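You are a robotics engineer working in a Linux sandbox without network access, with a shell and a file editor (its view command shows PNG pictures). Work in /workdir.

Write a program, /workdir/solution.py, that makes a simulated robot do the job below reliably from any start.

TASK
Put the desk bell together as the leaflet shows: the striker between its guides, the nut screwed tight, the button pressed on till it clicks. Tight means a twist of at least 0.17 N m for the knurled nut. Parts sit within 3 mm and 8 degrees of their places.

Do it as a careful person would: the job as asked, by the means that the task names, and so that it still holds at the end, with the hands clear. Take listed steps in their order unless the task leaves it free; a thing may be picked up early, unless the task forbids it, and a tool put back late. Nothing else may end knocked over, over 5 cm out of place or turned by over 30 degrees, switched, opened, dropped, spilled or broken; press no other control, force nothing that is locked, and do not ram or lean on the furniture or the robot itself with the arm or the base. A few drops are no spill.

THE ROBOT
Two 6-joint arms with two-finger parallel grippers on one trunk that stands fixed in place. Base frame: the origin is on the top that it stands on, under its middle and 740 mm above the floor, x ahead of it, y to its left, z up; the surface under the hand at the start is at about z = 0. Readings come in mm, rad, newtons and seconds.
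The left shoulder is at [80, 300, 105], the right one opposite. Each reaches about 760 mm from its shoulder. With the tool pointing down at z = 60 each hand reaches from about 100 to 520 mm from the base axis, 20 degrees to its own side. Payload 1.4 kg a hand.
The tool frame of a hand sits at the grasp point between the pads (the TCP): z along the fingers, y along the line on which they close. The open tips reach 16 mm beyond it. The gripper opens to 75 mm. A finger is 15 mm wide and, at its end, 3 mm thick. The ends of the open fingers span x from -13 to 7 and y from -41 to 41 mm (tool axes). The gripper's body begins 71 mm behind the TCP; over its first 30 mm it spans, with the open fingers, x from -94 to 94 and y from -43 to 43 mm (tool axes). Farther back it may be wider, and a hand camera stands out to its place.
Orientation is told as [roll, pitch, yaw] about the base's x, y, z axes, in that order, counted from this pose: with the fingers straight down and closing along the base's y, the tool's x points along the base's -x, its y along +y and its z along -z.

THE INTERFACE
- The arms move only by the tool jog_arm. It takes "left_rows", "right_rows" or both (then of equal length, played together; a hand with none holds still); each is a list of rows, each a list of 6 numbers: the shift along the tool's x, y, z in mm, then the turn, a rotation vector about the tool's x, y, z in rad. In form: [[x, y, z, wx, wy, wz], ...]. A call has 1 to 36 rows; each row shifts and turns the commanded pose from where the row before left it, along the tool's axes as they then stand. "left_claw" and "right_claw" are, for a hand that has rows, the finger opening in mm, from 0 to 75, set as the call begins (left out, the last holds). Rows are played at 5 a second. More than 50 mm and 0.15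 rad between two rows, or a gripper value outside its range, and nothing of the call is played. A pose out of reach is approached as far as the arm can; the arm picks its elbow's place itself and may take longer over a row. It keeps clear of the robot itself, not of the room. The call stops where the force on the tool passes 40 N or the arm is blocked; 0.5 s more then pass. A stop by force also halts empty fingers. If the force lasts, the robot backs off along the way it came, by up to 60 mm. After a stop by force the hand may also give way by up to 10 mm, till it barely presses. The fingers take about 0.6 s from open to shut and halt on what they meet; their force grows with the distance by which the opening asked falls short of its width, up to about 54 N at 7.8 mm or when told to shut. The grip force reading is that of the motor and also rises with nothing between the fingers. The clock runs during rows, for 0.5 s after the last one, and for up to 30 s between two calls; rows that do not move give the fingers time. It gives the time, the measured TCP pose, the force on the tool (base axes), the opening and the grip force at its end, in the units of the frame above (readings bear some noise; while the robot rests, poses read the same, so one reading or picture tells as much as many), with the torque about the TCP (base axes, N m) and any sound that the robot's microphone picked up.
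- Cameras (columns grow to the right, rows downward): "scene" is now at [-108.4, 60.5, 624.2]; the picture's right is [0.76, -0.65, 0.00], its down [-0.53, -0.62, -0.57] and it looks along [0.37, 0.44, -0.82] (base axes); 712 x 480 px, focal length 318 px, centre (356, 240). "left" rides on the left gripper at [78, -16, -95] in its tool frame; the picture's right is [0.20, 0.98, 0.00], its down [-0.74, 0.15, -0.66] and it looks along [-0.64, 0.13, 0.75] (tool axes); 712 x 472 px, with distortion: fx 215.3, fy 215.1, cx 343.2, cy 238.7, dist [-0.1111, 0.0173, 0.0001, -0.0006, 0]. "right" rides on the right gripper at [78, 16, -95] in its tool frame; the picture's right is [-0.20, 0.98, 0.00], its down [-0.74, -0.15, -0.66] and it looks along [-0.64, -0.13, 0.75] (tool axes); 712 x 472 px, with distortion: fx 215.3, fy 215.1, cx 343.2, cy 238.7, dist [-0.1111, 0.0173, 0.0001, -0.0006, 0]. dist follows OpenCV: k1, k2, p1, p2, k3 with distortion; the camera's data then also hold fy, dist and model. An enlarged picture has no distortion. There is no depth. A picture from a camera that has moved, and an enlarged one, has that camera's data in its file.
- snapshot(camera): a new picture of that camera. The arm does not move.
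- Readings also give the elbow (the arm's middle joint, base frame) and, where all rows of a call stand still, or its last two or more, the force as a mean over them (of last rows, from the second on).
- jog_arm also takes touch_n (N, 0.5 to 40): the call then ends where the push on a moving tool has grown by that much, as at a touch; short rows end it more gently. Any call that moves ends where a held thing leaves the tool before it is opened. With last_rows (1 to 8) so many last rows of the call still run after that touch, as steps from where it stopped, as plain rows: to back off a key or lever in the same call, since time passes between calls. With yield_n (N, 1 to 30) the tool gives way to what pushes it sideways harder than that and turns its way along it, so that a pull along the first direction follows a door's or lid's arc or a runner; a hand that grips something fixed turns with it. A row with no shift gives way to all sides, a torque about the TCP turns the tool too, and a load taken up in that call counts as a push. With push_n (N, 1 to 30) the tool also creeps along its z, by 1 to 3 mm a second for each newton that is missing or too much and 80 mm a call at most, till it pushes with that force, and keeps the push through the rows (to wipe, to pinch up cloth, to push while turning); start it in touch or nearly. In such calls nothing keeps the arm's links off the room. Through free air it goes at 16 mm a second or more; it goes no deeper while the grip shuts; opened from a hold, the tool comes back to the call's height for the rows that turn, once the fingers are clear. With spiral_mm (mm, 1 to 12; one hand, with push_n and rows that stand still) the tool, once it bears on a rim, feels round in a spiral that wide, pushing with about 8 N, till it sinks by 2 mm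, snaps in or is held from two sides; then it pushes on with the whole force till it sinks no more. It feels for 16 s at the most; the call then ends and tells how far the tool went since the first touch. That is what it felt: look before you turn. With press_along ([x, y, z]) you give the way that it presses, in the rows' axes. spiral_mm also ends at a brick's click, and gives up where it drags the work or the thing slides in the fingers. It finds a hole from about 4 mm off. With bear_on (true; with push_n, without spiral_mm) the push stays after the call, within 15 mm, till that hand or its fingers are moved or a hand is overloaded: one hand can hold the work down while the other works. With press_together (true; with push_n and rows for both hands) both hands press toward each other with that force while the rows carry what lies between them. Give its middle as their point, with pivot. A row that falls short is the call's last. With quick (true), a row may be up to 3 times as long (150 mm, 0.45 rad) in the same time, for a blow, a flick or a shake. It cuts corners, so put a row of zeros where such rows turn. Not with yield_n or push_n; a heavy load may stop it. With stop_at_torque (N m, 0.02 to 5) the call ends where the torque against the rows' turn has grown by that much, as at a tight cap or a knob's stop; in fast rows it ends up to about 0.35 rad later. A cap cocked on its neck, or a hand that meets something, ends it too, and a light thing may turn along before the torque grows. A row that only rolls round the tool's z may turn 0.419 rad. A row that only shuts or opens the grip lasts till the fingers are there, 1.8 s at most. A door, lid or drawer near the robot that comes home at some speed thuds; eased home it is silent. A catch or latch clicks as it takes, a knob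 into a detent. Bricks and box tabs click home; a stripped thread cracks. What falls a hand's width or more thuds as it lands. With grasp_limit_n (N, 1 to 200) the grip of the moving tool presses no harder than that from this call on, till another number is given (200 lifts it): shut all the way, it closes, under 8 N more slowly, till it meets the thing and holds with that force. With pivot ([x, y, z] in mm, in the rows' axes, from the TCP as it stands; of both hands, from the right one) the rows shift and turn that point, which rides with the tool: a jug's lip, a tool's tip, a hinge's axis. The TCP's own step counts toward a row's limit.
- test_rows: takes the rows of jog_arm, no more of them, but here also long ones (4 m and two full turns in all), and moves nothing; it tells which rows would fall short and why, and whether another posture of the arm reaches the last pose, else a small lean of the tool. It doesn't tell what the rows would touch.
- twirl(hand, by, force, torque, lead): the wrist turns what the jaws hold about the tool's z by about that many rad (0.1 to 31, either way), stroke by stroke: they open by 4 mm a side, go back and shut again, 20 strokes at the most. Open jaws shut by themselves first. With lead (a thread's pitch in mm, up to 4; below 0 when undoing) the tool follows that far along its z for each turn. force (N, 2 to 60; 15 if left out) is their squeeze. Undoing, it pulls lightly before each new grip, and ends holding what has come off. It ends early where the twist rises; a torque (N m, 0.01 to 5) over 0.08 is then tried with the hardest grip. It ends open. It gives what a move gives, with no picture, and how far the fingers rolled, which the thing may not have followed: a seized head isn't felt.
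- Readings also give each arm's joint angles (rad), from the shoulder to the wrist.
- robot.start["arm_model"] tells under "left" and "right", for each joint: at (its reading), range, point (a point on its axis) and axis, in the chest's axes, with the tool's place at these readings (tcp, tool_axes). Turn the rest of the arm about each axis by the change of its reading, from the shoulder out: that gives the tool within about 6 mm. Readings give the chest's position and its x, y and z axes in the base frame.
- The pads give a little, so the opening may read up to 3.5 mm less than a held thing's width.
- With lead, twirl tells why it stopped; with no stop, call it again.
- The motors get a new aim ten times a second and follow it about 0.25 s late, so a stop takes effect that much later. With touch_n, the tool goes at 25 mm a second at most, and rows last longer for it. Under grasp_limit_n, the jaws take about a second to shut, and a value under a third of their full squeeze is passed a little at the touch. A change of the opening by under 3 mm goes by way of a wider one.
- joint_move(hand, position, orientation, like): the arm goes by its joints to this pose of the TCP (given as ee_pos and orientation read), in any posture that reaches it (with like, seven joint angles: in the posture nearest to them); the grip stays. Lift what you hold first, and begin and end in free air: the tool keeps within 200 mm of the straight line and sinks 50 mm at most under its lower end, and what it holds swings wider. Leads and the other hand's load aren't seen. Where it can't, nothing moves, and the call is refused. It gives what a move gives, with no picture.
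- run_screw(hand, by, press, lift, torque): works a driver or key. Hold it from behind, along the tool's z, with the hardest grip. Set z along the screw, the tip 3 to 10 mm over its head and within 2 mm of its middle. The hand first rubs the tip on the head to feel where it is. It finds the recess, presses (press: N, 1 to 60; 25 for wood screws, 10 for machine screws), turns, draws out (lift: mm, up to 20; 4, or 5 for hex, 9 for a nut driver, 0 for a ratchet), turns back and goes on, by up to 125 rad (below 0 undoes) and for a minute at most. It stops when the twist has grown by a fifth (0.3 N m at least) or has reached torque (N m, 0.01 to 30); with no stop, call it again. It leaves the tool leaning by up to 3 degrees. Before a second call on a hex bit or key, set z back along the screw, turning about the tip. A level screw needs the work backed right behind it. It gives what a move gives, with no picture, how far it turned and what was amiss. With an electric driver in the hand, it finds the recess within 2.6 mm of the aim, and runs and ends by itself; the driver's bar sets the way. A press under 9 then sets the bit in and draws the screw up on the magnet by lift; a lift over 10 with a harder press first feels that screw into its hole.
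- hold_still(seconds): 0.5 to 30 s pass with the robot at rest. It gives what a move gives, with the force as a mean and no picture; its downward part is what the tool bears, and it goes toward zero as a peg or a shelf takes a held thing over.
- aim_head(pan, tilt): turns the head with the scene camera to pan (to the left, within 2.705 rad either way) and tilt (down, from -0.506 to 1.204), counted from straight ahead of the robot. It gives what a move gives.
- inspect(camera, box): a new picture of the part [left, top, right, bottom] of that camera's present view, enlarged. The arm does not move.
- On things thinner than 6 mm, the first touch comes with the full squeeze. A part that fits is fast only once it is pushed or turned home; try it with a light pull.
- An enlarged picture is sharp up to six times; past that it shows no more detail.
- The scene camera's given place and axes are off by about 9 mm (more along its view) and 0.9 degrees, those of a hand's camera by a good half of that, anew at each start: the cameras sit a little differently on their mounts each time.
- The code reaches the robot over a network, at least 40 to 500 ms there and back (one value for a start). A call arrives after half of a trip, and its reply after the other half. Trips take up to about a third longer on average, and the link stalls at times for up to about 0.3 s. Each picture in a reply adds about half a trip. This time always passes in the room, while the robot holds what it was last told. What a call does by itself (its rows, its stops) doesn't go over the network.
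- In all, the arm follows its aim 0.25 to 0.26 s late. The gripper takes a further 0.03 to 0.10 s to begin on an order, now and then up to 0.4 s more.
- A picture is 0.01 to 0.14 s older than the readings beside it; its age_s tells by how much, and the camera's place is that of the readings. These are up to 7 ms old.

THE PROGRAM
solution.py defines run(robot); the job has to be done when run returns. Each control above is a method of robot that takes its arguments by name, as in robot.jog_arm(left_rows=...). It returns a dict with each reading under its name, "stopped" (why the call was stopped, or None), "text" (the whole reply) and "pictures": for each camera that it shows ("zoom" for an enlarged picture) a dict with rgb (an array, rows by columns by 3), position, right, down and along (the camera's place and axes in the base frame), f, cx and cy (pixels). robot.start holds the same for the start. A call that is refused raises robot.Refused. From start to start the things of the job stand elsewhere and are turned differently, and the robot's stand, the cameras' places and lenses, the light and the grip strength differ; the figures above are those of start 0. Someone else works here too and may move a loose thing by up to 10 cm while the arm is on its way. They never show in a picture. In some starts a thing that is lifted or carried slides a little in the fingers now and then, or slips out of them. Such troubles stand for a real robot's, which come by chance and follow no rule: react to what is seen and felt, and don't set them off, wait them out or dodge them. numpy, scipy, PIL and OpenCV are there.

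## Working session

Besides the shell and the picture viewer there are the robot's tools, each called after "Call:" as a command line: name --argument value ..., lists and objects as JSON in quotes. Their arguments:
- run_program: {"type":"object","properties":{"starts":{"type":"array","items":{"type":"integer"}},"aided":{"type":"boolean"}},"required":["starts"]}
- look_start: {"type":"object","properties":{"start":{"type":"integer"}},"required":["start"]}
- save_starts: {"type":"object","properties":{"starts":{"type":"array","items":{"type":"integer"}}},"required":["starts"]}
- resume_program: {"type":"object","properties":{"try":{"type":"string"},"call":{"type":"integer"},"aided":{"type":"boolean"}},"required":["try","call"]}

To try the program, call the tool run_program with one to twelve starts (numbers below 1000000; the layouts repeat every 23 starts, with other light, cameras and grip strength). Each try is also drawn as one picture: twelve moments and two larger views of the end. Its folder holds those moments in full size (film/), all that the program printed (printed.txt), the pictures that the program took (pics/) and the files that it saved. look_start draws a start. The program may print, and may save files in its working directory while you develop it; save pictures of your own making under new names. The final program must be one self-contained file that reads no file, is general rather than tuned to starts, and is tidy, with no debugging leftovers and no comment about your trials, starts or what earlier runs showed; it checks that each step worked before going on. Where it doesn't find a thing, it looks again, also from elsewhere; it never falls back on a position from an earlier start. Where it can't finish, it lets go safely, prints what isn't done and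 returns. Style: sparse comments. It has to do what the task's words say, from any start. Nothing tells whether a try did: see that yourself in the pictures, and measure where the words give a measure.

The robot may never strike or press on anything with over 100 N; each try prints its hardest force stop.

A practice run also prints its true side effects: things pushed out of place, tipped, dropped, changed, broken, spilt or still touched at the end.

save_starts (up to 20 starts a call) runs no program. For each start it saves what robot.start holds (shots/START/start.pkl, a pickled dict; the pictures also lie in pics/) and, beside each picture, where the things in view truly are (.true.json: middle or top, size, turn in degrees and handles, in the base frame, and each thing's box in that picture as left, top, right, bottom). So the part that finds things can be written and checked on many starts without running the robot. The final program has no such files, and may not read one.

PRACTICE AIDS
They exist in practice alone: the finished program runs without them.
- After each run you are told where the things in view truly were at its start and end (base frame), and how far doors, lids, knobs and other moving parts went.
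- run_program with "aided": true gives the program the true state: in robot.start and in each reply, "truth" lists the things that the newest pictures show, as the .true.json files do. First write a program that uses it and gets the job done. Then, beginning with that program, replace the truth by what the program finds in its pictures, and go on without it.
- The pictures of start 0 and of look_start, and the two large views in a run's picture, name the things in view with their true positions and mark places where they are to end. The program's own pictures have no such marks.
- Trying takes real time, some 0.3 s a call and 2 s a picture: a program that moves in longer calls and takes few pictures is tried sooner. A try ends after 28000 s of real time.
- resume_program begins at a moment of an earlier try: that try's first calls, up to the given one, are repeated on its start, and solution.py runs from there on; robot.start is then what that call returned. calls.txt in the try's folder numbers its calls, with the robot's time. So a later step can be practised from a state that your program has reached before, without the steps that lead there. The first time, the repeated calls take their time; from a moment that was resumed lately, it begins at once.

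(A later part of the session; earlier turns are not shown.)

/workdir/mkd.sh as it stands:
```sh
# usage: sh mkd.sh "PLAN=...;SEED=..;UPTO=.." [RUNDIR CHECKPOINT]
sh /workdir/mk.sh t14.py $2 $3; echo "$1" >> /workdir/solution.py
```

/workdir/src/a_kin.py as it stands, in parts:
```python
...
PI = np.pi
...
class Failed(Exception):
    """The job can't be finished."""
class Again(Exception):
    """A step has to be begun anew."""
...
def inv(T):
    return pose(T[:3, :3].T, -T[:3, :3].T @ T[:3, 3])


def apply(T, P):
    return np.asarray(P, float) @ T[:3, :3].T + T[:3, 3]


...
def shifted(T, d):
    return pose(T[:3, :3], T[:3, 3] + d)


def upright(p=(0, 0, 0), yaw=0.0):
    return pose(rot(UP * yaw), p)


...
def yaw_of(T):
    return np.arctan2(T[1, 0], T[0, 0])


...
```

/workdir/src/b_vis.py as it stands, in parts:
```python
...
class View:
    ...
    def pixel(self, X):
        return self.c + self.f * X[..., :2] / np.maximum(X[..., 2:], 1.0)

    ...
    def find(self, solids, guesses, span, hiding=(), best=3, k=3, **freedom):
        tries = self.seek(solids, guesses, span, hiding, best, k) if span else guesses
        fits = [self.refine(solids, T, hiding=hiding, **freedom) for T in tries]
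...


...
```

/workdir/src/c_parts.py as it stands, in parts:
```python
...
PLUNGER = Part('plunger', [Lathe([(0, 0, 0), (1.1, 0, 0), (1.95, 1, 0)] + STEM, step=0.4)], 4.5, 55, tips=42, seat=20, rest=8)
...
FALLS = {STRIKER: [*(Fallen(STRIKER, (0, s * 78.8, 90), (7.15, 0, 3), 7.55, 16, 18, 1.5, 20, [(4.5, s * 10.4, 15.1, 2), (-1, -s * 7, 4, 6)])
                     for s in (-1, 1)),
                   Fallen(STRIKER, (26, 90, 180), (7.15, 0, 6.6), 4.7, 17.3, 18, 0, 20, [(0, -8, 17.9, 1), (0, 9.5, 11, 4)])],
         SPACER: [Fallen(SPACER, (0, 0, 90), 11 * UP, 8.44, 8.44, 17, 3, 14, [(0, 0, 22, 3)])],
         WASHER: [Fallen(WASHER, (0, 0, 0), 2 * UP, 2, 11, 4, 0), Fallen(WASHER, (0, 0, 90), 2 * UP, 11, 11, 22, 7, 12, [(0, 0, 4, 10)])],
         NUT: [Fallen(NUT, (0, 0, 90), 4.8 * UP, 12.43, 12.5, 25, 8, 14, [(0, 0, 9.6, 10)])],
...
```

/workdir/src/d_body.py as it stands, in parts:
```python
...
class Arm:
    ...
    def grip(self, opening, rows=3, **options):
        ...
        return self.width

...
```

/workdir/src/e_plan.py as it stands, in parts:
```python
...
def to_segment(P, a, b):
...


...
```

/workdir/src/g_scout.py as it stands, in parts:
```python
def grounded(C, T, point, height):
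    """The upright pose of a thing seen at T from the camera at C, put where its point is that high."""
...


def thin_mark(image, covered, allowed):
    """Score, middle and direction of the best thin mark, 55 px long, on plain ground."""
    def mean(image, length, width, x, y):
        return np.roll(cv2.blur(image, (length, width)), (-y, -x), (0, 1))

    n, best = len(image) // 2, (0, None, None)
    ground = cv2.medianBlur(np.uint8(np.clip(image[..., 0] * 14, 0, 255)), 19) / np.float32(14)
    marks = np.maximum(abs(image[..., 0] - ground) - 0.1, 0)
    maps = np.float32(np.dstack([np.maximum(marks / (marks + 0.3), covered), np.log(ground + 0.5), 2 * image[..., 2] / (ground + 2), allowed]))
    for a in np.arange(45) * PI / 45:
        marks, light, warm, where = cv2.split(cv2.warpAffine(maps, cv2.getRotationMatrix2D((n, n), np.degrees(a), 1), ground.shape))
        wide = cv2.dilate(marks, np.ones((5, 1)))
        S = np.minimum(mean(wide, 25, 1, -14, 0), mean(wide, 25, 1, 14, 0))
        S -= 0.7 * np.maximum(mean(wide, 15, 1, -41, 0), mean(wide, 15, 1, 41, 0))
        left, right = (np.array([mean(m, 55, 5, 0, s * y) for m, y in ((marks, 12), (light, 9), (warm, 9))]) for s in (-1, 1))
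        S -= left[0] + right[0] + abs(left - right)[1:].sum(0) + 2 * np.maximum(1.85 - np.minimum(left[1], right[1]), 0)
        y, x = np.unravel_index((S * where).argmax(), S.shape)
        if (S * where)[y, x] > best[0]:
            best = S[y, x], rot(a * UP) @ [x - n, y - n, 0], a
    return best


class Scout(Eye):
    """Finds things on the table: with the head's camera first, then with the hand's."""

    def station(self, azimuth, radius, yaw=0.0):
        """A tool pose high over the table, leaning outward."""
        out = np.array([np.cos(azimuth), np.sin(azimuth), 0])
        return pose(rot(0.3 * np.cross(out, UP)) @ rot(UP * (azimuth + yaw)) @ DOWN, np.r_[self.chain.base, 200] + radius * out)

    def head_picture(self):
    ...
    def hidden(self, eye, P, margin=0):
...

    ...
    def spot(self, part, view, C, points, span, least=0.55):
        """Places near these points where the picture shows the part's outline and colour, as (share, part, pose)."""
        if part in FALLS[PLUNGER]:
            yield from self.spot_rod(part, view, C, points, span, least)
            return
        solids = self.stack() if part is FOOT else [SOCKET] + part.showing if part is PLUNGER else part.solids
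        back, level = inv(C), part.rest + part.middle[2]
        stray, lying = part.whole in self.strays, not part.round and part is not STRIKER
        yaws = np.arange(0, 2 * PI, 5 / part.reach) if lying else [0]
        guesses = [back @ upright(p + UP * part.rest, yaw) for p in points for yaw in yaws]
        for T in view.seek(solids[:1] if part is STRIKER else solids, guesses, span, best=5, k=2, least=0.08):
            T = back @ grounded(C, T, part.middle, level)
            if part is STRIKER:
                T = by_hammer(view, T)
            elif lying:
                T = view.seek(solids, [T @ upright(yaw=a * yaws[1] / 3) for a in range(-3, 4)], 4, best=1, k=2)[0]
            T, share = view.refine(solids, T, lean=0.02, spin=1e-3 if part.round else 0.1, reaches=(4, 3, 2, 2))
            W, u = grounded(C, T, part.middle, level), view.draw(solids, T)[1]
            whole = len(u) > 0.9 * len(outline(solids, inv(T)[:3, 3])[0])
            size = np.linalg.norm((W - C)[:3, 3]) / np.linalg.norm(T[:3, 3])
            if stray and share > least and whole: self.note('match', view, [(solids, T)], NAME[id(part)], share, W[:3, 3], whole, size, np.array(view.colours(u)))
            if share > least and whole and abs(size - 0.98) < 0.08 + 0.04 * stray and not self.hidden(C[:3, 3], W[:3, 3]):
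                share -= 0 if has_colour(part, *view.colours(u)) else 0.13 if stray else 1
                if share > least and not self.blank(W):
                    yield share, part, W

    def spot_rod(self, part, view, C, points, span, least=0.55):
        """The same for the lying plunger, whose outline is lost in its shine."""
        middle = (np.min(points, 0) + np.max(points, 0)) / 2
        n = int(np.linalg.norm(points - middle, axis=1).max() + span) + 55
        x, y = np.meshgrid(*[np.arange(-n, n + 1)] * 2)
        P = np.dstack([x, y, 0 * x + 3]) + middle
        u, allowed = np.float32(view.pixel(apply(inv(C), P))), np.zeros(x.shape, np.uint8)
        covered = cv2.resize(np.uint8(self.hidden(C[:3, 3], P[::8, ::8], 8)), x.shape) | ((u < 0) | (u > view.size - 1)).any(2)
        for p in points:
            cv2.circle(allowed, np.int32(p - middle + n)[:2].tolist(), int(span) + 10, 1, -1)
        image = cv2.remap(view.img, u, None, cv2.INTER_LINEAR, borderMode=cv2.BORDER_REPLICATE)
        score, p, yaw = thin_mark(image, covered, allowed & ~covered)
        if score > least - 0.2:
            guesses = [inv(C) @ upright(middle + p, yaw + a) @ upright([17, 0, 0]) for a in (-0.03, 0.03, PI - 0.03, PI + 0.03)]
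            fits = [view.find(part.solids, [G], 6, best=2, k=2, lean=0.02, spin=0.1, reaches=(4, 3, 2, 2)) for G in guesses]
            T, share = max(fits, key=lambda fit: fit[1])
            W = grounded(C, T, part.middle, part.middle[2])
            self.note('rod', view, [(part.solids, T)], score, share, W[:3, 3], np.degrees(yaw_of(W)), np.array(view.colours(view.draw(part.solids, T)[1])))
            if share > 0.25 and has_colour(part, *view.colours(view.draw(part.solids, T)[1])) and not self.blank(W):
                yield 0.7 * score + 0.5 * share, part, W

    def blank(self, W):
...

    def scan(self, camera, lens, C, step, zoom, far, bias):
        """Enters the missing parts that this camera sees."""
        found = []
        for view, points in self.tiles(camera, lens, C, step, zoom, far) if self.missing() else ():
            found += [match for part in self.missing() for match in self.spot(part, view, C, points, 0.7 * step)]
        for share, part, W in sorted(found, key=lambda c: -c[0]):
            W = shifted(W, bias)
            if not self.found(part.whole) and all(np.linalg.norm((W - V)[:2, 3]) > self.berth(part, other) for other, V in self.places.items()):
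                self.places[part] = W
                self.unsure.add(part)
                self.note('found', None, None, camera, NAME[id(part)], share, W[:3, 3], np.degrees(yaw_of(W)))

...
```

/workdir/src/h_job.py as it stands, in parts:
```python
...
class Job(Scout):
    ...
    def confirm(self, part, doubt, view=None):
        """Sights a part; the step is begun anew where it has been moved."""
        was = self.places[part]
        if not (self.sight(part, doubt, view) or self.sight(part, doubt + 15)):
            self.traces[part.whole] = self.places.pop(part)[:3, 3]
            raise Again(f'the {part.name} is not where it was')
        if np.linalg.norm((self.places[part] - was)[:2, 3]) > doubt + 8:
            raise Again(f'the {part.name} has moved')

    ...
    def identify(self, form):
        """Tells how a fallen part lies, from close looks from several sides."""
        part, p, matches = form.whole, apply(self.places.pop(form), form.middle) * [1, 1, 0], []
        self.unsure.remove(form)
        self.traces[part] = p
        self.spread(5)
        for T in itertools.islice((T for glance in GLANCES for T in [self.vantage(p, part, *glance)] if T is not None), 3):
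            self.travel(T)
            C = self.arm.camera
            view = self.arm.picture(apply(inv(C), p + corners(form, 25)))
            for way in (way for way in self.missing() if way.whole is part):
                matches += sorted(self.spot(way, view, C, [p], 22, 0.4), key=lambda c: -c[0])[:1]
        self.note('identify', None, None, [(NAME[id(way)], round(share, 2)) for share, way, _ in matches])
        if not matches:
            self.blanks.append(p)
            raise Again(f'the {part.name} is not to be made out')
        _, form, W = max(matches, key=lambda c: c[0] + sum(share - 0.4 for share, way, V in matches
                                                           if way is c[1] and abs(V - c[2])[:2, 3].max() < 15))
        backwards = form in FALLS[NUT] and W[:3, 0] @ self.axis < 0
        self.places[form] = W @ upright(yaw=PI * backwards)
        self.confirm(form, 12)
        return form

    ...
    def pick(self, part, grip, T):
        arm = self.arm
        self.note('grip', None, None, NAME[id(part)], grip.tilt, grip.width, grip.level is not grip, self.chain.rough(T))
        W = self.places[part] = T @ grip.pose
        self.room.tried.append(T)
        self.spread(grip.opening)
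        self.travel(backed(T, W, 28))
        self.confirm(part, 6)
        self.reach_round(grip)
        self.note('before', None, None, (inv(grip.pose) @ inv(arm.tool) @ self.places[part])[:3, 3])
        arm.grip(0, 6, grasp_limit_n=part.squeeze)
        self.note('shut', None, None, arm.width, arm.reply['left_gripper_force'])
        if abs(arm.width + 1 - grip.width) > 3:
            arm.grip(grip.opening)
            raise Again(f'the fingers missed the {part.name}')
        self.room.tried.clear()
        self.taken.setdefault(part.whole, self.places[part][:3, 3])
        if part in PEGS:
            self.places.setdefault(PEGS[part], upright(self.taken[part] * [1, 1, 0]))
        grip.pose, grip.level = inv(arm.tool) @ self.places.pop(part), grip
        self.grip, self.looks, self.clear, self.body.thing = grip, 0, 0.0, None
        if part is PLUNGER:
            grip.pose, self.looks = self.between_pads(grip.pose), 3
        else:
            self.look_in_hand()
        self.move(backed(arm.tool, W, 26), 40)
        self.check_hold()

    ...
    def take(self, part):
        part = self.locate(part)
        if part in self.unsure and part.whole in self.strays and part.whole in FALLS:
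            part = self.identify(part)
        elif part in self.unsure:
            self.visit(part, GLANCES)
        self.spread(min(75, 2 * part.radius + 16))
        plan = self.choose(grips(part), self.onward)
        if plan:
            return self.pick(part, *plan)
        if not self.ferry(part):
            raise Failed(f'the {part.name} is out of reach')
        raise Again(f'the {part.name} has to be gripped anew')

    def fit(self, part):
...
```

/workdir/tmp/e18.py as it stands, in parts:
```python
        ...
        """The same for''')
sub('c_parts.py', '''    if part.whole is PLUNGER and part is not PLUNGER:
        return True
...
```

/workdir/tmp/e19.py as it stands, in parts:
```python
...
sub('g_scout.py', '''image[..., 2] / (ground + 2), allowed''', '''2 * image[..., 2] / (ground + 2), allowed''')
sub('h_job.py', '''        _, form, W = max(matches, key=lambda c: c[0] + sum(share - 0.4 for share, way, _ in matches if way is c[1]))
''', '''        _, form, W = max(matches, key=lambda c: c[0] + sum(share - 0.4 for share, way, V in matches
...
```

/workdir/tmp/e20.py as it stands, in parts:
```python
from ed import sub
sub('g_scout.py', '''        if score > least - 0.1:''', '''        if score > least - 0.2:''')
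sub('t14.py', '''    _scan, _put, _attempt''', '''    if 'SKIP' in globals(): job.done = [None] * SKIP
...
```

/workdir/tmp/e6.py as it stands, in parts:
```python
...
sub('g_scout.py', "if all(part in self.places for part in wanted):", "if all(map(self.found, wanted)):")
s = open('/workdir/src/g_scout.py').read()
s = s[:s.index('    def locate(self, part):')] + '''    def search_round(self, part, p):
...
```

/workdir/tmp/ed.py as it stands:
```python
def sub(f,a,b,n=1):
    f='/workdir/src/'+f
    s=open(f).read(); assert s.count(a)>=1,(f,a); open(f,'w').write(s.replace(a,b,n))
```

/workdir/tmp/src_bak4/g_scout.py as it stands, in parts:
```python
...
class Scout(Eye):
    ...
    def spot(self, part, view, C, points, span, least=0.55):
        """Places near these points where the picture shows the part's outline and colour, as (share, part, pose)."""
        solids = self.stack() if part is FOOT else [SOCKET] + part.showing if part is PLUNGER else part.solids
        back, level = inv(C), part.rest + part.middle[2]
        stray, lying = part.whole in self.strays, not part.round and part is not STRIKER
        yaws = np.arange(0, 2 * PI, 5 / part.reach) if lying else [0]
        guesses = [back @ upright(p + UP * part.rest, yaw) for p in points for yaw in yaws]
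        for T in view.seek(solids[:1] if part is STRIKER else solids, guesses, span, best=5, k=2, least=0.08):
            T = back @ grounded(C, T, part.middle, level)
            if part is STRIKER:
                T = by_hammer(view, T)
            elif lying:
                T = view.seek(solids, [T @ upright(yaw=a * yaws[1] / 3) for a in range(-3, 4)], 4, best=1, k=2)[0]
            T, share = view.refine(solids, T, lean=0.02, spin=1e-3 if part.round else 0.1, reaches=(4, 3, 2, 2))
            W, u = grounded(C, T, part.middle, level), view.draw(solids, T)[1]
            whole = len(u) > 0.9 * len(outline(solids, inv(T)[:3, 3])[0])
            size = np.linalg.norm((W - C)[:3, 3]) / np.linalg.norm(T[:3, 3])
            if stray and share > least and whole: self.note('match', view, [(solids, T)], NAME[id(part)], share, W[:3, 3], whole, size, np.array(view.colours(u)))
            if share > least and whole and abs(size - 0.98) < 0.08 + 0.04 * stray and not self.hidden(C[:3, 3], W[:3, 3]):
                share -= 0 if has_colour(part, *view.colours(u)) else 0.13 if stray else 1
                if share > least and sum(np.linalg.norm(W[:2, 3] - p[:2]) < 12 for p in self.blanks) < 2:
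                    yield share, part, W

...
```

View /workdir/tmp/ov.png

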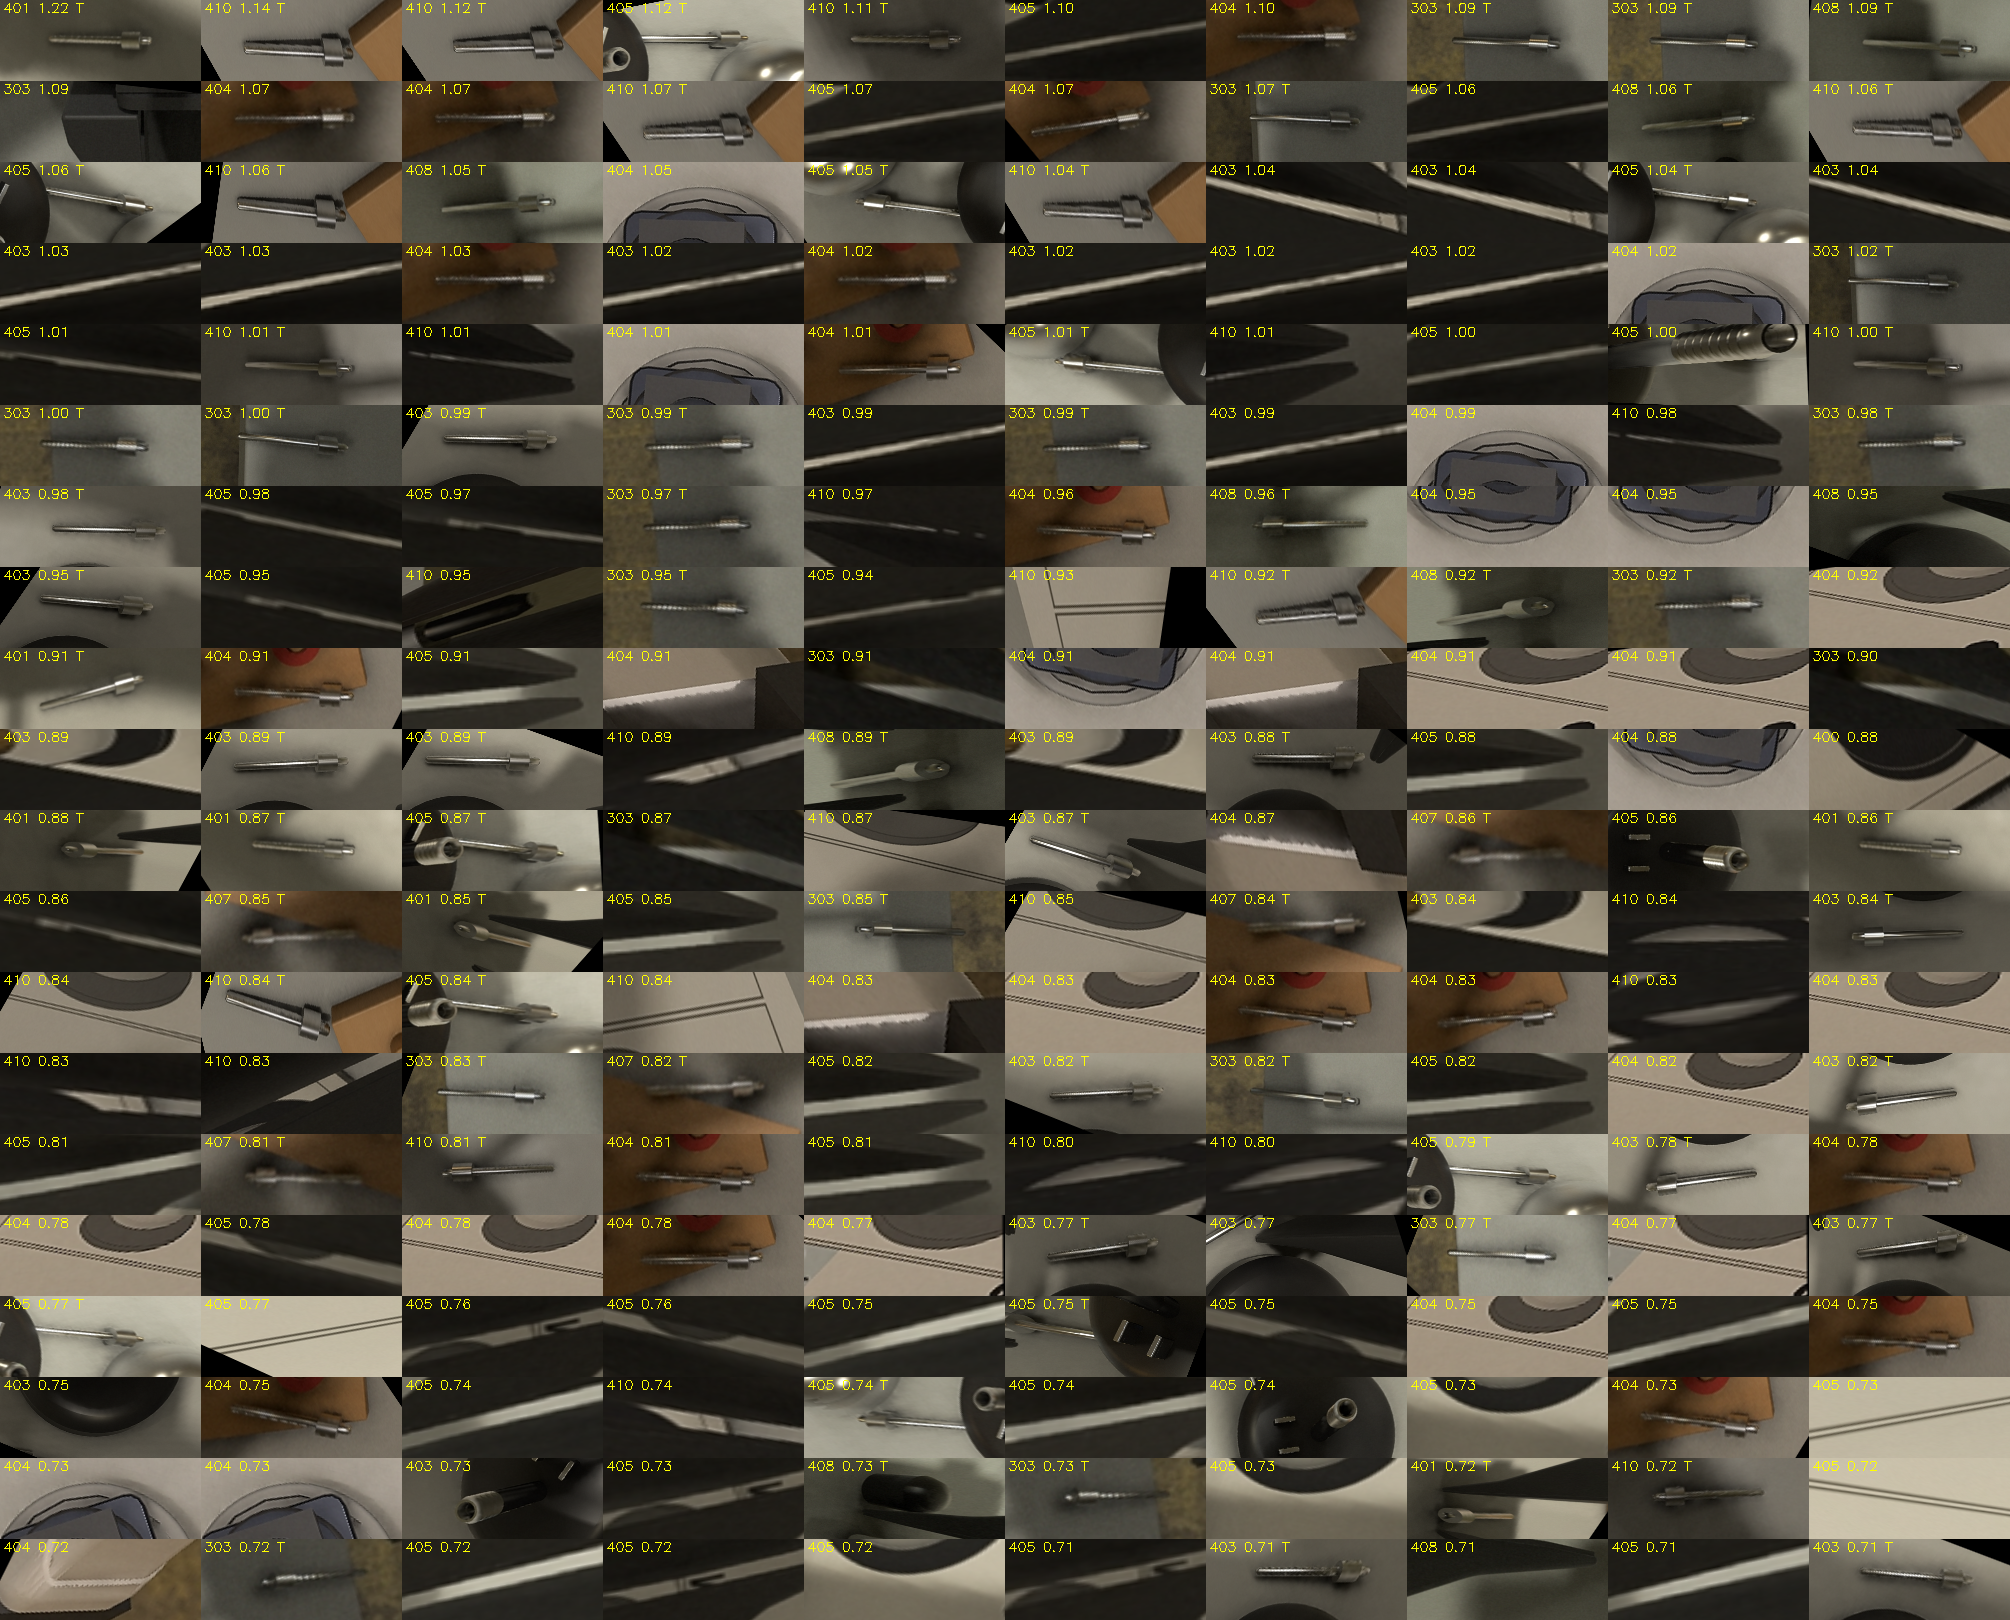

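```bash
cd /workdir && cat > tmp/e21.py <<'EOF'
from ed import sub
import re
f='/workdir/src/g_scout.py'; s=open(f).read()
a=s.index('def thin_mark'); b=s.index('class Scout')
s=s[:a]+'''def bright_rod(light, allowed):
    """Score and pose of the best bright streak with a collar in a plan view of the table, at a pixel to the mm."""
    def mean(image, length, width, x, y=0):
        return np.roll(cv2.blur(image, (length, width)), (-y, -x), (0, 1))

    n, best = len(light) // 2, (0, None)
    for a in np.arange(60) * PI / 60:
        L, where = (cv2.warpAffine(m, cv2.getRotationMatrix2D((n, n), np.degrees(a), 1), m.shape) for m in (light, allowed))
        ridge = np.maximum(cv2.morphologyEx(L, cv2.MORPH_TOPHAT, np.ones((5, 1))) - 0.01, 0)
        ridge = cv2.dilate(ridge / (ridge + 0.06), np.ones((2, 1)))
        across, along = (g / (g + 0.04) for d in (0, 1) for g in [abs(cv2.Sobel(L, -1, d, 1 - d, scale=1 / 8))])
        sides, ends = cv2.dilate(across, np.ones((3, 1))), cv2.dilate(along, np.ones((1, 3)))
        for s in (1, -1):
            S = np.minimum(mean(ridge, 17, 1, -34 * s), mean(ridge, 17, 1, -16 * s))
            S -= np.maximum(mean(ridge, 11, 1, -55 * s) / 2, mean(ridge, 11, 1, 21 * s) / 4)
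            S += sum(0.2 * (mean(sides, 7, 1, 0, 5 * k) + mean(ends, 1, 9, 5 * k)) - 0.35 * mean(across, 31, 3, -25 * s, 8 * k) for k in (1, -1))
            S *= where * np.roll(where, 40 * s, 1)
            y, x = np.unravel_index(S.argmax(), S.shape)
            if S[y, x] > best[0]:
                best = S[y, x], upright(yaw=a) @ upright([x - n, y - n, 0], PI * (s < 0))
    return best


'''+s[b:]
a=s.index('    def spot_rod'); b=s.index('    def scan(')
s=s[:a]+'''    def spot_rod(self, part, view, C, points, span, least):
        """The same for the lying plunger, whose outline is lost in its shine."""
        middle = (np.min(points, 0) + np.max(points, 0)) / 2
        n = int(np.linalg.norm(points - middle, axis=1).max() + span) + 65
        P = np.dstack([*np.meshgrid(*[np.arange(-n, n + 1)] * 2), np.full((2 * n + 1, 2 * n + 1), 3)]) + middle
        u, coarse = np.float32(view.pixel(apply(inv(C), P))), P[::4, ::4]
        rays = np.linspace(C[:3, 3], coarse, 40).reshape(-1, 3)
        slit = to_segment(rays, *apply(self.arm.tool, [(6, 0, 10), (6, 0, -60)])).reshape(40, *coarse.shape[:2]).min(0) < 8
        free = ~slit & ~self.hidden(C[:3, 3], coarse, 8) & (np.linalg.norm(coarse[:, :, None] - points, axis=3).min(2) < span + 45)
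        for p in self.blanks:
            free &= np.linalg.norm(coarse - p, axis=2) > 8
        allowed = cv2.resize(np.uint8(free), P.shape[:2]) & ((u > 0) & (u < view.size - 1)).all(2)
        light = cv2.GaussianBlur(view.img[..., 0], (0, 0), 0.3 * view.f / np.linalg.norm(middle - C[:3, 3]))
        score, W = bright_rod(np.log(cv2.remap(light, u, None, cv2.INTER_LINEAR, borderMode=cv2.BORDER_REPLICATE) + 0.5), allowed)
        if score > least + 0.2:
            guesses = [inv(C) @ shifted(W, middle) @ upright(yaw=a) for a in (-0.04, 0, 0.04)]
            T, share = view.find(part.solids, guesses, 2.5, k=2, lean=0.02, spin=0.1, reaches=(4, 3, 2, 2))
            self.note('rod', view, [(part.solids, T)], score, share, (C @ T)[:3, 3], np.degrees(yaw_of(C @ T)))
            if share > 0.3:
                yield (score + share) / 2, part, grounded(C, T, part.middle, part.middle[2])

'''+s[b:]
open(f,'w').write(s)
sub('g_scout.py', '''                if share > least and not self.blank(W):
''','''                if share > least and sum(np.linalg.norm(W[:2, 3] - p[:2]) < 12 for p in self.blanks) < 2:
''')
sub('c_parts.py', '''    if part in FALLS[PLUNGER]:
        return -0.55 < light < 0.4 and abs(warm) < 0.3
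''','')
EOF
./py tmp/e21.py; sed -n '/^ 221.6/,/does not sit right/p' runs/064_start403/log.txt | cut -c1-170
```

```text
 221.6 grip plunger0 -0.420 9.000 False [-0.14  0.55  1.7   1.16  1.25  0.85]
 225.4 [57] plunger 0.675 True [367.37 257.41  -0.01] 59.201 moved [ 0.41  1.32 -0.01] sur 0.408 scale 0.987
 228.0 [58] plunger 0.649 True [366.7  255.26  -0.01] 58.853 moved [-0.68 -2.15  0.  ] sur 0.335 scale 0.989
 230.5 [59] plunger 0.631 True [367.04 255.39   0.01] 58.936 moved [0.34 0.14 0.02] sur 1.962 scale 1.014
 230.5 miss [ 0.19 -0.45  0.76] -0.394
 230.5 before [-0.3  -0.39  0.76]
 233.7 shut 7.700 35.100
 233.7 [60] held plunger 0.693 d [ 0.43  0.7  -1.61] [-0.04  0.06  0.29] y 0.124 scale 0.987
 236.5 [61] held plunger 0.827 d [-0.16  0.71 -5.53] [ 0.01 -0.06 -0.77] y 0.703 scale 0.962
 247.2 [62] held plunger 0.885 d [-1.06 -0.23  1.04] [ 0.12  0.12 -0.  ] y 0.060 scale 1.007
 247.2 [63] held plunger 0.815 d [1.92 0.3  0.33] [0.04 0.08 0.  ] y 0.593 scale 0.986
 247.2 [64] foot 0.647 True [297.89 146.11  -0.12] 61.591 moved [ 0.07 -0.06 -0.13] sur 7.243 scale 0.999
 250.3 [65] held plunger 0.886 d [-1.75 -0.39  0.92] [ 0.14  0.05 -0.  ] y -0.005 scale 1.012
 250.3 [66] held plunger 0.795 d [1.26 0.16 0.2 ] [0.03 0.05 0.  ] y 0.556 scale 0.991
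 250.3 [67] foot 0.604 True [298.12 146.07  -0.1 ] 61.599 moved [ 0.24 -0.04  0.02] sur 6.515 scale 1.000
 250.3 aside [-0.55 -0.85] gap 4.880 lean [-0.52 -0.4 ]
 263.2 centred [0.13 0.12]
 263.2 [68] held plunger 0.878 d [-2.03 -0.38  0.93] [0.08 0.   0.  ] y 0.026 scale 1.014
 263.2 [69] held plunger 0.807 d [0.84 0.14 0.19] [-0.09  0.   -0.  ] y 0.551 scale 0.994
 263.2 [70] foot 0.616 True [297.89 145.62  -0.1 ] 61.587 moved [-0.23 -0.45 -0.  ] sur 5.968 scale 0.996
 263.2 aside [-0.46 -0.18] gap 4.913 lean [-0.49 -0.43]
 265.4 [71] held plunger 0.848 d [-2.82 -0.33  0.65] [ 0.77  0.19 -0.  ] y 0.124 scale 1.019
 265.4 [72] held plunger 0.768 d [-0.39 -0.01  1.65] [ 0.77  0.32 -0.  ] y 0.436 scale 1.001
 265.4 [73] foot 0.604 True [298.02 145.44  -0.07] 61.582 moved [ 0.12 -0.18  0.03] sur 3.866 scale 0.999
 265.4 entered [-2.45 -2.25  0.15] [-2.5, -0.3, 2.8]
 268.5 [74] held plunger 0.807 d [-0.27 -0.08  0.07] [ 0.08  0.05 -0.  ] y 0.844 scale 1.002
 268.5 [75] foot 0.604 True [298.13 145.41  -0.08] 61.582 moved [ 0.11 -0.03 -0.01] sur 2.820 scale 1.000
 268.5 aside [ 2.32 -0.83] gap 5.941 lean [ 0.37 -0.14]
 275.1 centred [-0.32 -0.  ]
 275.1 [76] held plunger 0.808 d [-0.57 -0.13 -0.1 ] [-0.04  0.03  0.  ] y 0.746 scale 1.004
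 275.1 [77] foot 0.593 True [298.03 145.36  -0.07] 61.586 moved [-0.09 -0.06  0.02] sur 2.143 scale 1.001
 275.1 aside [-0.31 -0.15] gap 6.907 lean [-0.33  0.05]
 276.9 [78] held plunger 0.879 d [2.33 0.38 1.47] [-0.01  0.07 -0.  ] y 1.164 scale 0.982
 276.9 [79] held plunger 0.825 d [-2.16 -0.33  0.43] [-0.07  0.18 -0.  ] y 0.475 scale 1.015
 276.9 [80] foot 0.612 True [298.13 145.42  -0.07] 61.573 moved [ 0.1   0.07 -0.  ] sur 2.171 scale 1.000
 276.9 entered [-0.13  1.91 -6.41] [-1.2, 0.7, 0.5]
 279.5 [81] held plunger 0.307 d [ 2.38 -0.33  0.78] [-1.31 -0.04  0.  ] y 0.364 scale 0.983
 279.5 [82] held plunger 0.680 d [3.13 0.51 0.73] [ 0.01  0.07 -0.  ] y 1.201 scale 0.978
 279.5 [83] foot 0.592 True [298.41 145.4   -0.06] 61.565 moved [ 0.27 -0.03  0.01] sur 2.345 scale 1.000
 279.5 seated [-0.97  1.47 25.31] 20.000 [2.9, 4.5, 0.3]
 284.3 [84] foot 0.603 True [298.54 144.54  -0.1 ] 61.565 moved [ 0.13 -0.85 -0.04] sur 20.203 scale 0.991
 284.3 [85] on bell plunger 0.668 [-1.03  1.09 14.84] [ 4.15  5.51 14.97] [ 0.32 -1.05 -0.  ]
 291.9 [86] foot 0.694 True [298.36 144.54  -0.09] 61.565 moved [-0.18 -0.    0.01] sur 3.422 scale 1.003
 291.9 [87] foot 0.682 True [298.34 144.54  -0.08] 61.565 moved [-0.02  0.    0.01] sur 1.815 scale 1.003
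 291.9 [88] on bell plunger 0.279 [-1.28 -0.23 22.44] [-2.71  2.74 30.75] [-1.7   1.06 -0.  ]
 296.5 [89] foot 0.720 True [298.31 144.62  -0.09] 61.565 moved [-0.03  0.08 -0.01] sur 2.499 scale 1.000
 296.5 [90] foot 0.732 True [298.33 144.64  -0.09] 61.565 moved [ 0.02  0.02 -0.  ] sur 0.415 scale 1.000
 296.5 [91] on bell plunger 0.372 [ 0.18  0.38 16.18] [-3.41  0.61 21.02] [-1.01  2.53 -0.  ]
 300.9 [92] foot 0.689 True [298.35 144.64  -0.07] 61.565 moved [ 0.02 -0.01  0.02] sur 0.619 scale 1.002
 300.9 [93] foot 0.729 True [298.37 144.64  -0.06] 61.565 moved [0.02 0.   0.01] sur 0.335 scale 1.001
 300.9 [94] on bell plunger 0.353 [-0.22  0.58 15.64] [-0.72  0.11 16.93] [-0.38 -0.11  0.  ]
 304.8 [95] foot 0.762 True [298.45 144.62  -0.04] 61.565 moved [ 0.08 -0.02  0.02] sur 1.228 scale 1.002
 304.8 [96] foot 0.741 True [298.47 144.63  -0.04] 61.565 moved [0.01 0.01 0.01] sur 0.654 scale 1.001
 304.8 [97] on bell plunger 0.248 [-0.03 -0.21 15.1 ] [ 5.49 -2.24  8.45] [-1.83  0.23  0.  ]
 310.4 [98] foot 0.700 True [298.16 144.75  -0.07] 61.565 moved [-0.31  0.12 -0.03] sur 8.760 scale 1.001
 310.4 [99] foot 0.678 True [298.08 144.8   -0.07] 61.565 moved [-0.07  0.05 -0.  ] sur 2.296 scale 1.001
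 310.4 [100] on bell plunger 0.213 [-0.22 -0.07 14.63] [-0.49  0.57 18.05] [-0.64 -0.13 -0.  ]
 315.6 [101] foot 0.724 True [298.14 144.8   -0.06] 61.565 moved [0.06 0.01 0.01] sur 1.972 scale 1.002
 315.6 [102] foot 0.663 True [298.21 144.81  -0.06] 61.565 moved [0.07 0.   0.01] sur 1.261 scale 1.002
 315.6 [103] on bell plunger 0.211 [-0.37  0.46 16.6 ] [-13.81 -11.09  -4.57] [-0.43 -0.54 -0.  ]
 319.6 [104] foot 0.758 True [298.26 144.75  -0.04] 61.565 moved [ 0.05 -0.06  0.02] sur 5.284 scale 1.002
 319.6 [105] foot 0.701 True [298.34 144.73  -0.03] 61.565 moved [ 0.08 -0.02  0.01] sur 1.280 scale 1.002
 319.6 [106] on bell plunger 0.240 [ 0.24 -1.21 22.76] [ 1.16 -0.93 26.5 ] [-0.13  1.33  0.  ]
 319.6 AGAIN the plunger does not sit right
```

```bash
cd /workdir && cat > tmp/e22.py <<'EOF'
from ed import sub
sub('h_job.py', '''        self.unsure.remove(form)
        self.traces[part] = p
''', '''        self.unsure.remove(form)
''')
sub('h_job.py', '''            arm.grip(grip.opening)
            raise Again(f'the fingers missed the {part.name}')
''', '''            arm.grip(grip.opening)
            self.unsure.update({part} & set(FALLS.get(part.whole, ())))
            raise Again(f'the fingers missed the {part.name}')
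''')
sub('h_job.py', '''            raise Failed(f'the {part.name} is out of reach')
        raise Again(f'the {part.name} has to be gripped anew')
''', '''            self.traces[part.whole] = self.places.pop(part)[:3, 3]
            raise Again(f'the {part.name} is out of reach')
        raise Again(f'the {part.name} has to be gripped anew')
''')
EOF
./py tmp/e22.py; sh mkd.sh "CHOICE={'plunger':['air','air','board','flat'],'button':['air','post','head','air']};SKIP=5;LIMIT=420"
```

```text
(no output)
```

Call:
run_program --starts '[400,403,404,405,406,407,409,411]' --aided true

```text
start 400: the program ran to its end; ended at 488 s after 300 calls; force stops 0; side effects: none; picture: runs/065_start400/film.png
truly, at the start (base frame, mm): bell foot middle [200.0, 138.0, 28.0], turned 132.0 degrees; bell spacer middle [318.0, 335.0, 11.0], turned -152.0 degrees; fibre washer middle [384.0, 278.0, 16.0], turned -132.0 degrees; bell gong middle [287.0, 236.0, 14.0], turned -117.0 degrees; bell plunger middle [450.0, 352.0, 36.0], turned -132.0 degrees; knurled nut middle [147.0, 216.0, 5.0], turned -34.0 degrees; bell button middle [107.0, 28.0, 6.0], turned 168.0 degrees; bell parts board middle [417.0, 315.0, 13.0], turned -132.0 degrees; bell leaflet middle [368.0, -33.0, 133.0], turned -138.0 degrees
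truly, at the end (base frame, mm): bell foot middle [200.0, 138.0, 28.0], turned 132.0 degrees; bell striker middle [171.0, 347.0, 8.0], turned 3.0 degrees; bell spacer middle [318.0, 335.0, 11.0], turned -152.0 degrees; fibre washer middle [386.0, 279.0, 16.0], turned -133.0 degrees; bell gong middle [287.0, 236.0, 14.0], turned -117.0 degrees; bell plunger middle [171.0, 213.0, 4.0], turned 33.0 degrees; knurled nut middle [147.0, 216.0, 5.0], turned -33.0 degrees; bell button middle [107.0, 28.0, 6.0], turned 168.0 degrees; bell leaflet middle [368.0, -33.0, 133.0], turned -138.0 degrees; bell parts board middle [419.0, 316.0, 13.0], turned -133.0 degrees
FAILED out of real time

start 403: the program ran to its end; ended at 531 s after 379 calls; force stops 0; side effects: none; picture: runs/065_start403/film.png
truly, at the start (base frame, mm): bell foot middle [285.0, 145.0, 28.0], turned 62.0 degrees; bell striker middle [249.0, 495.0, 8.0], turned 167.0 degrees; bell spacer middle [583.0, 450.0, 11.0], turned 129.0 degrees; fibre washer middle [384.0, 399.0, 16.0], turned -129.0 degrees; bell gong middle [259.0, 322.0, 14.0], turned 5.0 degrees; bell plunger middle [447.0, 476.0, 36.0], turned -129.0 degrees; knurled nut middle [151.0, 196.0, 5.0], turned -159.0 degrees; bell button middle [101.0, 123.0, 6.0], turned 105.0 degrees; bell parts board middle [416.0, 438.0, 13.0], turned -129.0 degrees; bell leaflet middle [485.0, 40.0, 133.0], turned -139.0 degrees
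truly, at the end (base frame, mm): bell foot middle [285.0, 146.0, 28.0], turned 62.0 degrees; bell striker middle [249.0, 495.0, 8.0], turned 167.0 degrees; bell spacer middle [583.0, 450.0, 11.0], turned 129.0 degrees; fibre washer middle [392.0, 400.0, 16.0], turned -127.0 degrees; bell gong middle [259.0, 322.0, 14.0], turned 5.0 degrees; bell plunger middle [285.0, 146.0, 48.0], turned 45.0 degrees; knurled nut middle [151.0, 196.0, 5.0], turned -159.0 degrees; bell button middle [285.0, 146.0, 75.0], turned -112.0 degrees; bell leaflet middle [485.0, 40.0, 133.0], turned -139.0 degrees; bell parts board middle [421.0, 440.0, 13.0], turned -128.0 degrees
DONE

start 404: the program crashed; ended at 477 s after 355 calls; force stops 0; side effects: none; picture: runs/065_start404/film.png
truly, at the start (base frame, mm): bell foot middle [229.0, 451.0, 28.0], turned 60.0 degrees; bell striker middle [348.0, 485.0, 8.0], turned -7.0 degrees; bell spacer middle [418.0, 269.0, 11.0], turned -23.0 degrees; fibre washer middle [445.0, 533.0, 16.0], turned -103.0 degrees; bell gong middle [372.0, 354.0, 14.0], turned -14.0 degrees; bell plunger middle [468.0, 630.0, 36.0], turned -103.0 degrees; knurled nut middle [229.0, 332.0, 5.0], turned 110.0 degrees; bell button middle [190.0, 258.0, 6.0], turned 109.0 degrees; bell parts board middle [456.0, 582.0, 13.0], turned -103.0 degrees
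truly, at the end (base frame, mm): bell foot middle [228.0, 450.0, 28.0], turned 62.0 degrees; bell striker middle [348.0, 485.0, 8.0], turned -7.0 degrees; bell spacer middle [418.0, 269.0, 11.0], turned -23.0 degrees; bell gong middle [372.0, 354.0, 14.0], turned -14.0 degrees; bell plunger middle [228.0, 450.0, 48.0], turned 7.0 degrees; knurled nut middle [229.0, 332.0, 5.0], turned 110.0 degrees; bell button middle [313.0, 249.0, 6.0], turned 64.0 degrees; bell leaflet middle [589.0, 184.0, 133.0], turned -138.0 degrees; bell parts board middle [458.0, 584.0, 13.0], turned -104.0 degrees
FAILED out of real time
Traceback (most recent call last):
  File "solution.py", line 2029, in run
    job.leave()
    ~~~~~~~~~^^
  File "solution.py", line 1882, in leave
    any(self.attempt(self.set_down, upright(spot, yaw_of(self.arm.tool @ self.hold))) for spot in spots)
    ~~~^^^^^^^^^^^^^^^^^^^^^^^^^^^^^^^^^^^^^^^^^^^^^^^^^^^^^^^^^^^^^^^^^^^^^^^^^^^^^^^^^^^^^^^^^^^^^^^^^
  File "solution.py", line 1882, in <genexpr>
    any(self.attempt(self.set_down, upright(spot, yaw_of(self.arm.tool @ self.hold))) for spot in spots)
                                                                         ^^^^^^^^^
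  File "solution.py", line 994, in hold
    return self.grip.pose
           ^^^^^^^^^^^^^^
AttributeError: 'NoneType' object has no attribute 'pose'

start 405: the program ran to its end; ended at 144 s after 100 calls; force stops 0; side effects: none; picture: runs/065_start405/film.png
truly, at the start (base frame, mm): bell foot middle [112.0, 118.0, 28.0], turned -159.0 degrees; bell striker middle [1.0, 240.0, 8.0], turned 149.0 degrees; bell spacer middle [103.0, 468.0, 11.0], turned 17.0 degrees; fibre washer middle [244.0, 266.0, 16.0], turned -74.0 degrees; bell gong middle [224.0, 23.0, 14.0], turned 39.0 degrees; bell plunger middle [217.0, 362.0, 36.0], turned -74.0 degrees; knurled nut middle [143.0, 23.0, 5.0], turned 119.0 degrees; bell button middle [101.0, -37.0, 6.0], turned 113.0 degrees; bell leaflet middle [436.0, 237.0, 133.0], turned -101.0 degrees; bell parts board middle [230.0, 315.0, 13.0], turned -74.0 degrees; printer hood middle [215.0, -550.0, 40.0], turned -90.0 degrees; ribbon cassette middle [95.0, -540.0, 14.0], turned -90.0 degrees
truly, at the end (base frame, mm): bell foot middle [112.0, 118.0, 28.0], turned -159.0 degrees; bell striker middle [1.0, 240.0, 8.0], turned 149.0 degrees; fibre washer middle [245.0, 266.0, 16.0], turned -76.0 degrees; bell gong middle [224.0, 23.0, 14.0], turned 39.0 degrees; bell plunger middle [190.0, 349.0, 9.0], turned -39.0 degrees; knurled nut middle [143.0, 23.0, 5.0], turned 119.0 degrees; bell button middle [101.0, -37.0, 6.0], turned 113.0 degrees; bell parts board middle [233.0, 315.0, 13.0], turned -76.0 degrees; bell leaflet middle [436.0, 237.0, 133.0], turned -101.0 degrees; printer hood middle [215.0, -550.0, 40.0], turned -90.0 degrees
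Error Traceback (most recent call last):
  File "solution.py", line 2023, in run
    job.work()
    ~~~~~~~~^^
  File "solution.py", line 1872, in work
    self.persist(self.fit, part)
    ~~~~~~~~~~~~^^^^^^^^^^^^^^^^
  File "solution.py", line 2014, in persist
    if not any(self.attempt(step, *args) for _ in range(14)): raise Failed(self.why)
           ~~~^^^^^^^^^^^^^^^^^^^^^^^^^^^^^^^^^^^^^^^^^^^^^^
  File "solution.py", line 2014, in <genexpr>
    if not any(self.attempt(step, *args) for _ in range(14)): raise Failed(self.why)
               ~~~~~~~~~~~~^^^^^^^^^^^^^
  File "solution.py", line 2011, in attempt
    return _attempt(self, step, *args)
  File "solution.py", line 1375, in attempt
    step(*args)
    ~~~~^^^^^^^
  File "solution.py", line 1861, in fit
    self.put_on(part)
    ~~~~~~~~~~~^^^^^^
  File "solution.py", line 2006, in put_on
    drop(self, plan[part.name][0], rng)
    ~~~~^^^^^^^^^^^^^^^^^^^^^^^^^^^^^^^
  File "solution.py", line 1977, in drop
    p = [s for s in job.free_spots(part) if s[0] > 230 and s[1] > 100][rng.integers(0, 15)] if mode != 'board' else (job.taken.get(WASHER, None) if WASHER in job.taken else job.places[WASHER][:3, 3]) * 0.6 + 0.4 * (job.taken[PLUNGER] if PLUNGER in job.taken else job.places[PLUNGER][:3, 3])
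        ~~~~~~~~~~~~~~~~~~~~~~~~~~~~~~~~~~~~~~~~~~~~~~~~~~~~~~~~~~~~~~^^^^^^^^^^^^^^^^^^^^^
IndexError: list index out of range

start 406: the program ran to its end; ended at 386 s after 355 calls; force stops 0; side effects: none; picture: runs/065_start406/film.png
truly, at the start (base frame, mm): bell foot middle [343.0, 260.0, 28.0], turned -42.0 degrees; bell striker middle [214.0, 327.0, 8.0], turned -77.0 degrees; bell spacer middle [321.0, 358.0, 11.0], turned 49.0 degrees; fibre washer middle [444.0, 340.0, 16.0], turned -118.0 degrees; bell gong middle [170.0, 142.0, 14.0], turned 120.0 degrees; bell plunger middle [492.0, 428.0, 36.0], turned -118.0 degrees; knurled nut middle [226.0, 255.0, 5.0], turned -114.0 degrees; bell button middle [70.0, 99.0, 6.0], turned 84.0 degrees; bell parts board middle [468.0, 384.0, 13.0], turned -118.0 degrees; bell leaflet middle [547.0, 172.0, 133.0], turned -131.0 degrees
truly, at the end (base frame, mm): bell foot middle [280.0, 186.0, 28.0], turned -44.0 degrees; bell striker middle [214.0, 327.0, 8.0], turned -77.0 degrees; bell spacer middle [321.0, 358.0, 11.0], turned 49.0 degrees; fibre washer middle [445.0, 342.0, 16.0], turned -119.0 degrees; bell gong middle [170.0, 142.0, 14.0], turned 120.0 degrees; bell plunger middle [403.0, 193.0, 4.0], turned 51.0 degrees; knurled nut middle [226.0, 255.0, 5.0], turned -114.0 degrees; bell button middle [70.0, 99.0, 6.0], turned 84.0 degrees
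FAILED out of real time

start 407: the program ran to its end; ended at 416 s after 326 calls; force stops 0; side effects: none; picture: runs/065_start407/film.png
truly, at the start (base frame, mm): bell foot middle [423.0, 288.0, 28.0], turned 134.0 degrees; bell striker middle [326.0, 339.0, 8.0], turned -80.0 degrees; bell spacer middle [410.0, 406.0, 11.0], turned 54.0 degrees; fibre washer middle [523.0, 378.0, 16.0], turned -121.0 degrees; bell gong middle [281.0, 100.0, 14.0], turned -28.0 degrees; knurled nut middle [258.0, 337.0, 5.0], turned 150.0 degrees; bell button middle [120.0, 234.0, 6.0], turned 64.0 degrees; bell parts board middle [548.0, 420.0, 13.0], turned -121.0 degrees; bell leaflet middle [524.0, 91.0, 133.0], turned -127.0 degrees
truly, at the end (base frame, mm): bell foot middle [423.0, 288.0, 28.0], turned 134.0 degrees; bell striker middle [326.0, 339.0, 8.0], turned -80.0 degrees; bell spacer middle [410.0, 406.0, 11.0], turned 54.0 degrees; fibre washer middle [522.0, 377.0, 16.0], turned -122.0 degrees; bell gong middle [281.0, 100.0, 14.0], turned -28.0 degrees; knurled nut middle [258.0, 337.0, 5.0], turned 150.0 degrees; bell button middle [120.0, 234.0, 6.0], turned 64.0 degrees; bell parts board middle [548.0, 419.0, 13.0], turned -122.0 degrees
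FAILED out of real time

start 409: the program ran to its end; ended at 439 s after 316 calls; force stops 0; side effects: none; picture: runs/065_start409/film.png
truly, at the start (base frame, mm): bell foot middle [284.0, 239.0, 28.0], turned -50.0 degrees; bell striker middle [174.0, 290.0, 8.0], turned -14.0 degrees; bell spacer middle [333.0, 399.0, 11.0], turned -106.0 degrees; fibre washer middle [376.0, 315.0, 16.0], turned -140.0 degrees; bell gong middle [187.0, 137.0, 14.0], turned 99.0 degrees; bell plunger middle [453.0, 379.0, 36.0], turned -140.0 degrees; knurled nut middle [120.0, 212.0, 5.0], turned 175.0 degrees; bell button middle [104.0, 120.0, 6.0], turned 22.0 degrees; bell parts board middle [415.0, 347.0, 13.0], turned -140.0 degrees; bell leaflet middle [504.0, 59.0, 133.0], turned -130.0 degrees
truly, at the end (base frame, mm): bell foot middle [280.0, 146.0, 28.0], turned -48.0 degrees; bell striker middle [174.0, 290.0, 8.0], turned -14.0 degrees; bell spacer middle [333.0, 399.0, 11.0], turned -106.0 degrees; fibre washer middle [378.0, 311.0, 16.0], turned -156.0 degrees; bell gong middle [187.0, 137.0, 14.0], turned 99.0 degrees; bell plunger middle [280.0, 146.0, 48.0], turned 132.0 degrees; knurled nut middle [120.0, 212.0, 5.0], turned 175.0 degrees; bell button middle [272.0, 369.0, 6.0], turned 11.0 degrees; bell parts board middle [416.0, 348.0, 13.0], turned -140.0 degrees; bell leaflet middle [504.0, 59.0, 133.0], turned -130.0 degrees
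FAILED out of real time

start 411: the program ran to its end; ended at 415 s after 361 calls; force stops 0; side effects: none; picture: runs/065_start411/film.png
truly, at the start (base frame, mm): bell foot middle [273.0, 225.0, 28.0], turned -17.0 degrees; bell spacer middle [572.0, 474.0, 11.0], turned 84.0 degrees; fibre washer middle [398.0, 291.0, 16.0], turned -135.0 degrees; bell gong middle [250.0, 92.0, 14.0], turned -46.0 degrees; bell plunger middle [468.0, 361.0, 36.0], turned -135.0 degrees; knurled nut middle [116.0, 151.0, 5.0], turned -142.0 degrees; bell button middle [201.0, 153.0, 6.0], turned -126.0 degrees; bell parts board middle [433.0, 327.0, 13.0], turned -135.0 degrees; bell leaflet middle [520.0, 99.0, 133.0], turned -135.0 degrees
truly, at the end (base frame, mm): 
FAILED out of real time
```

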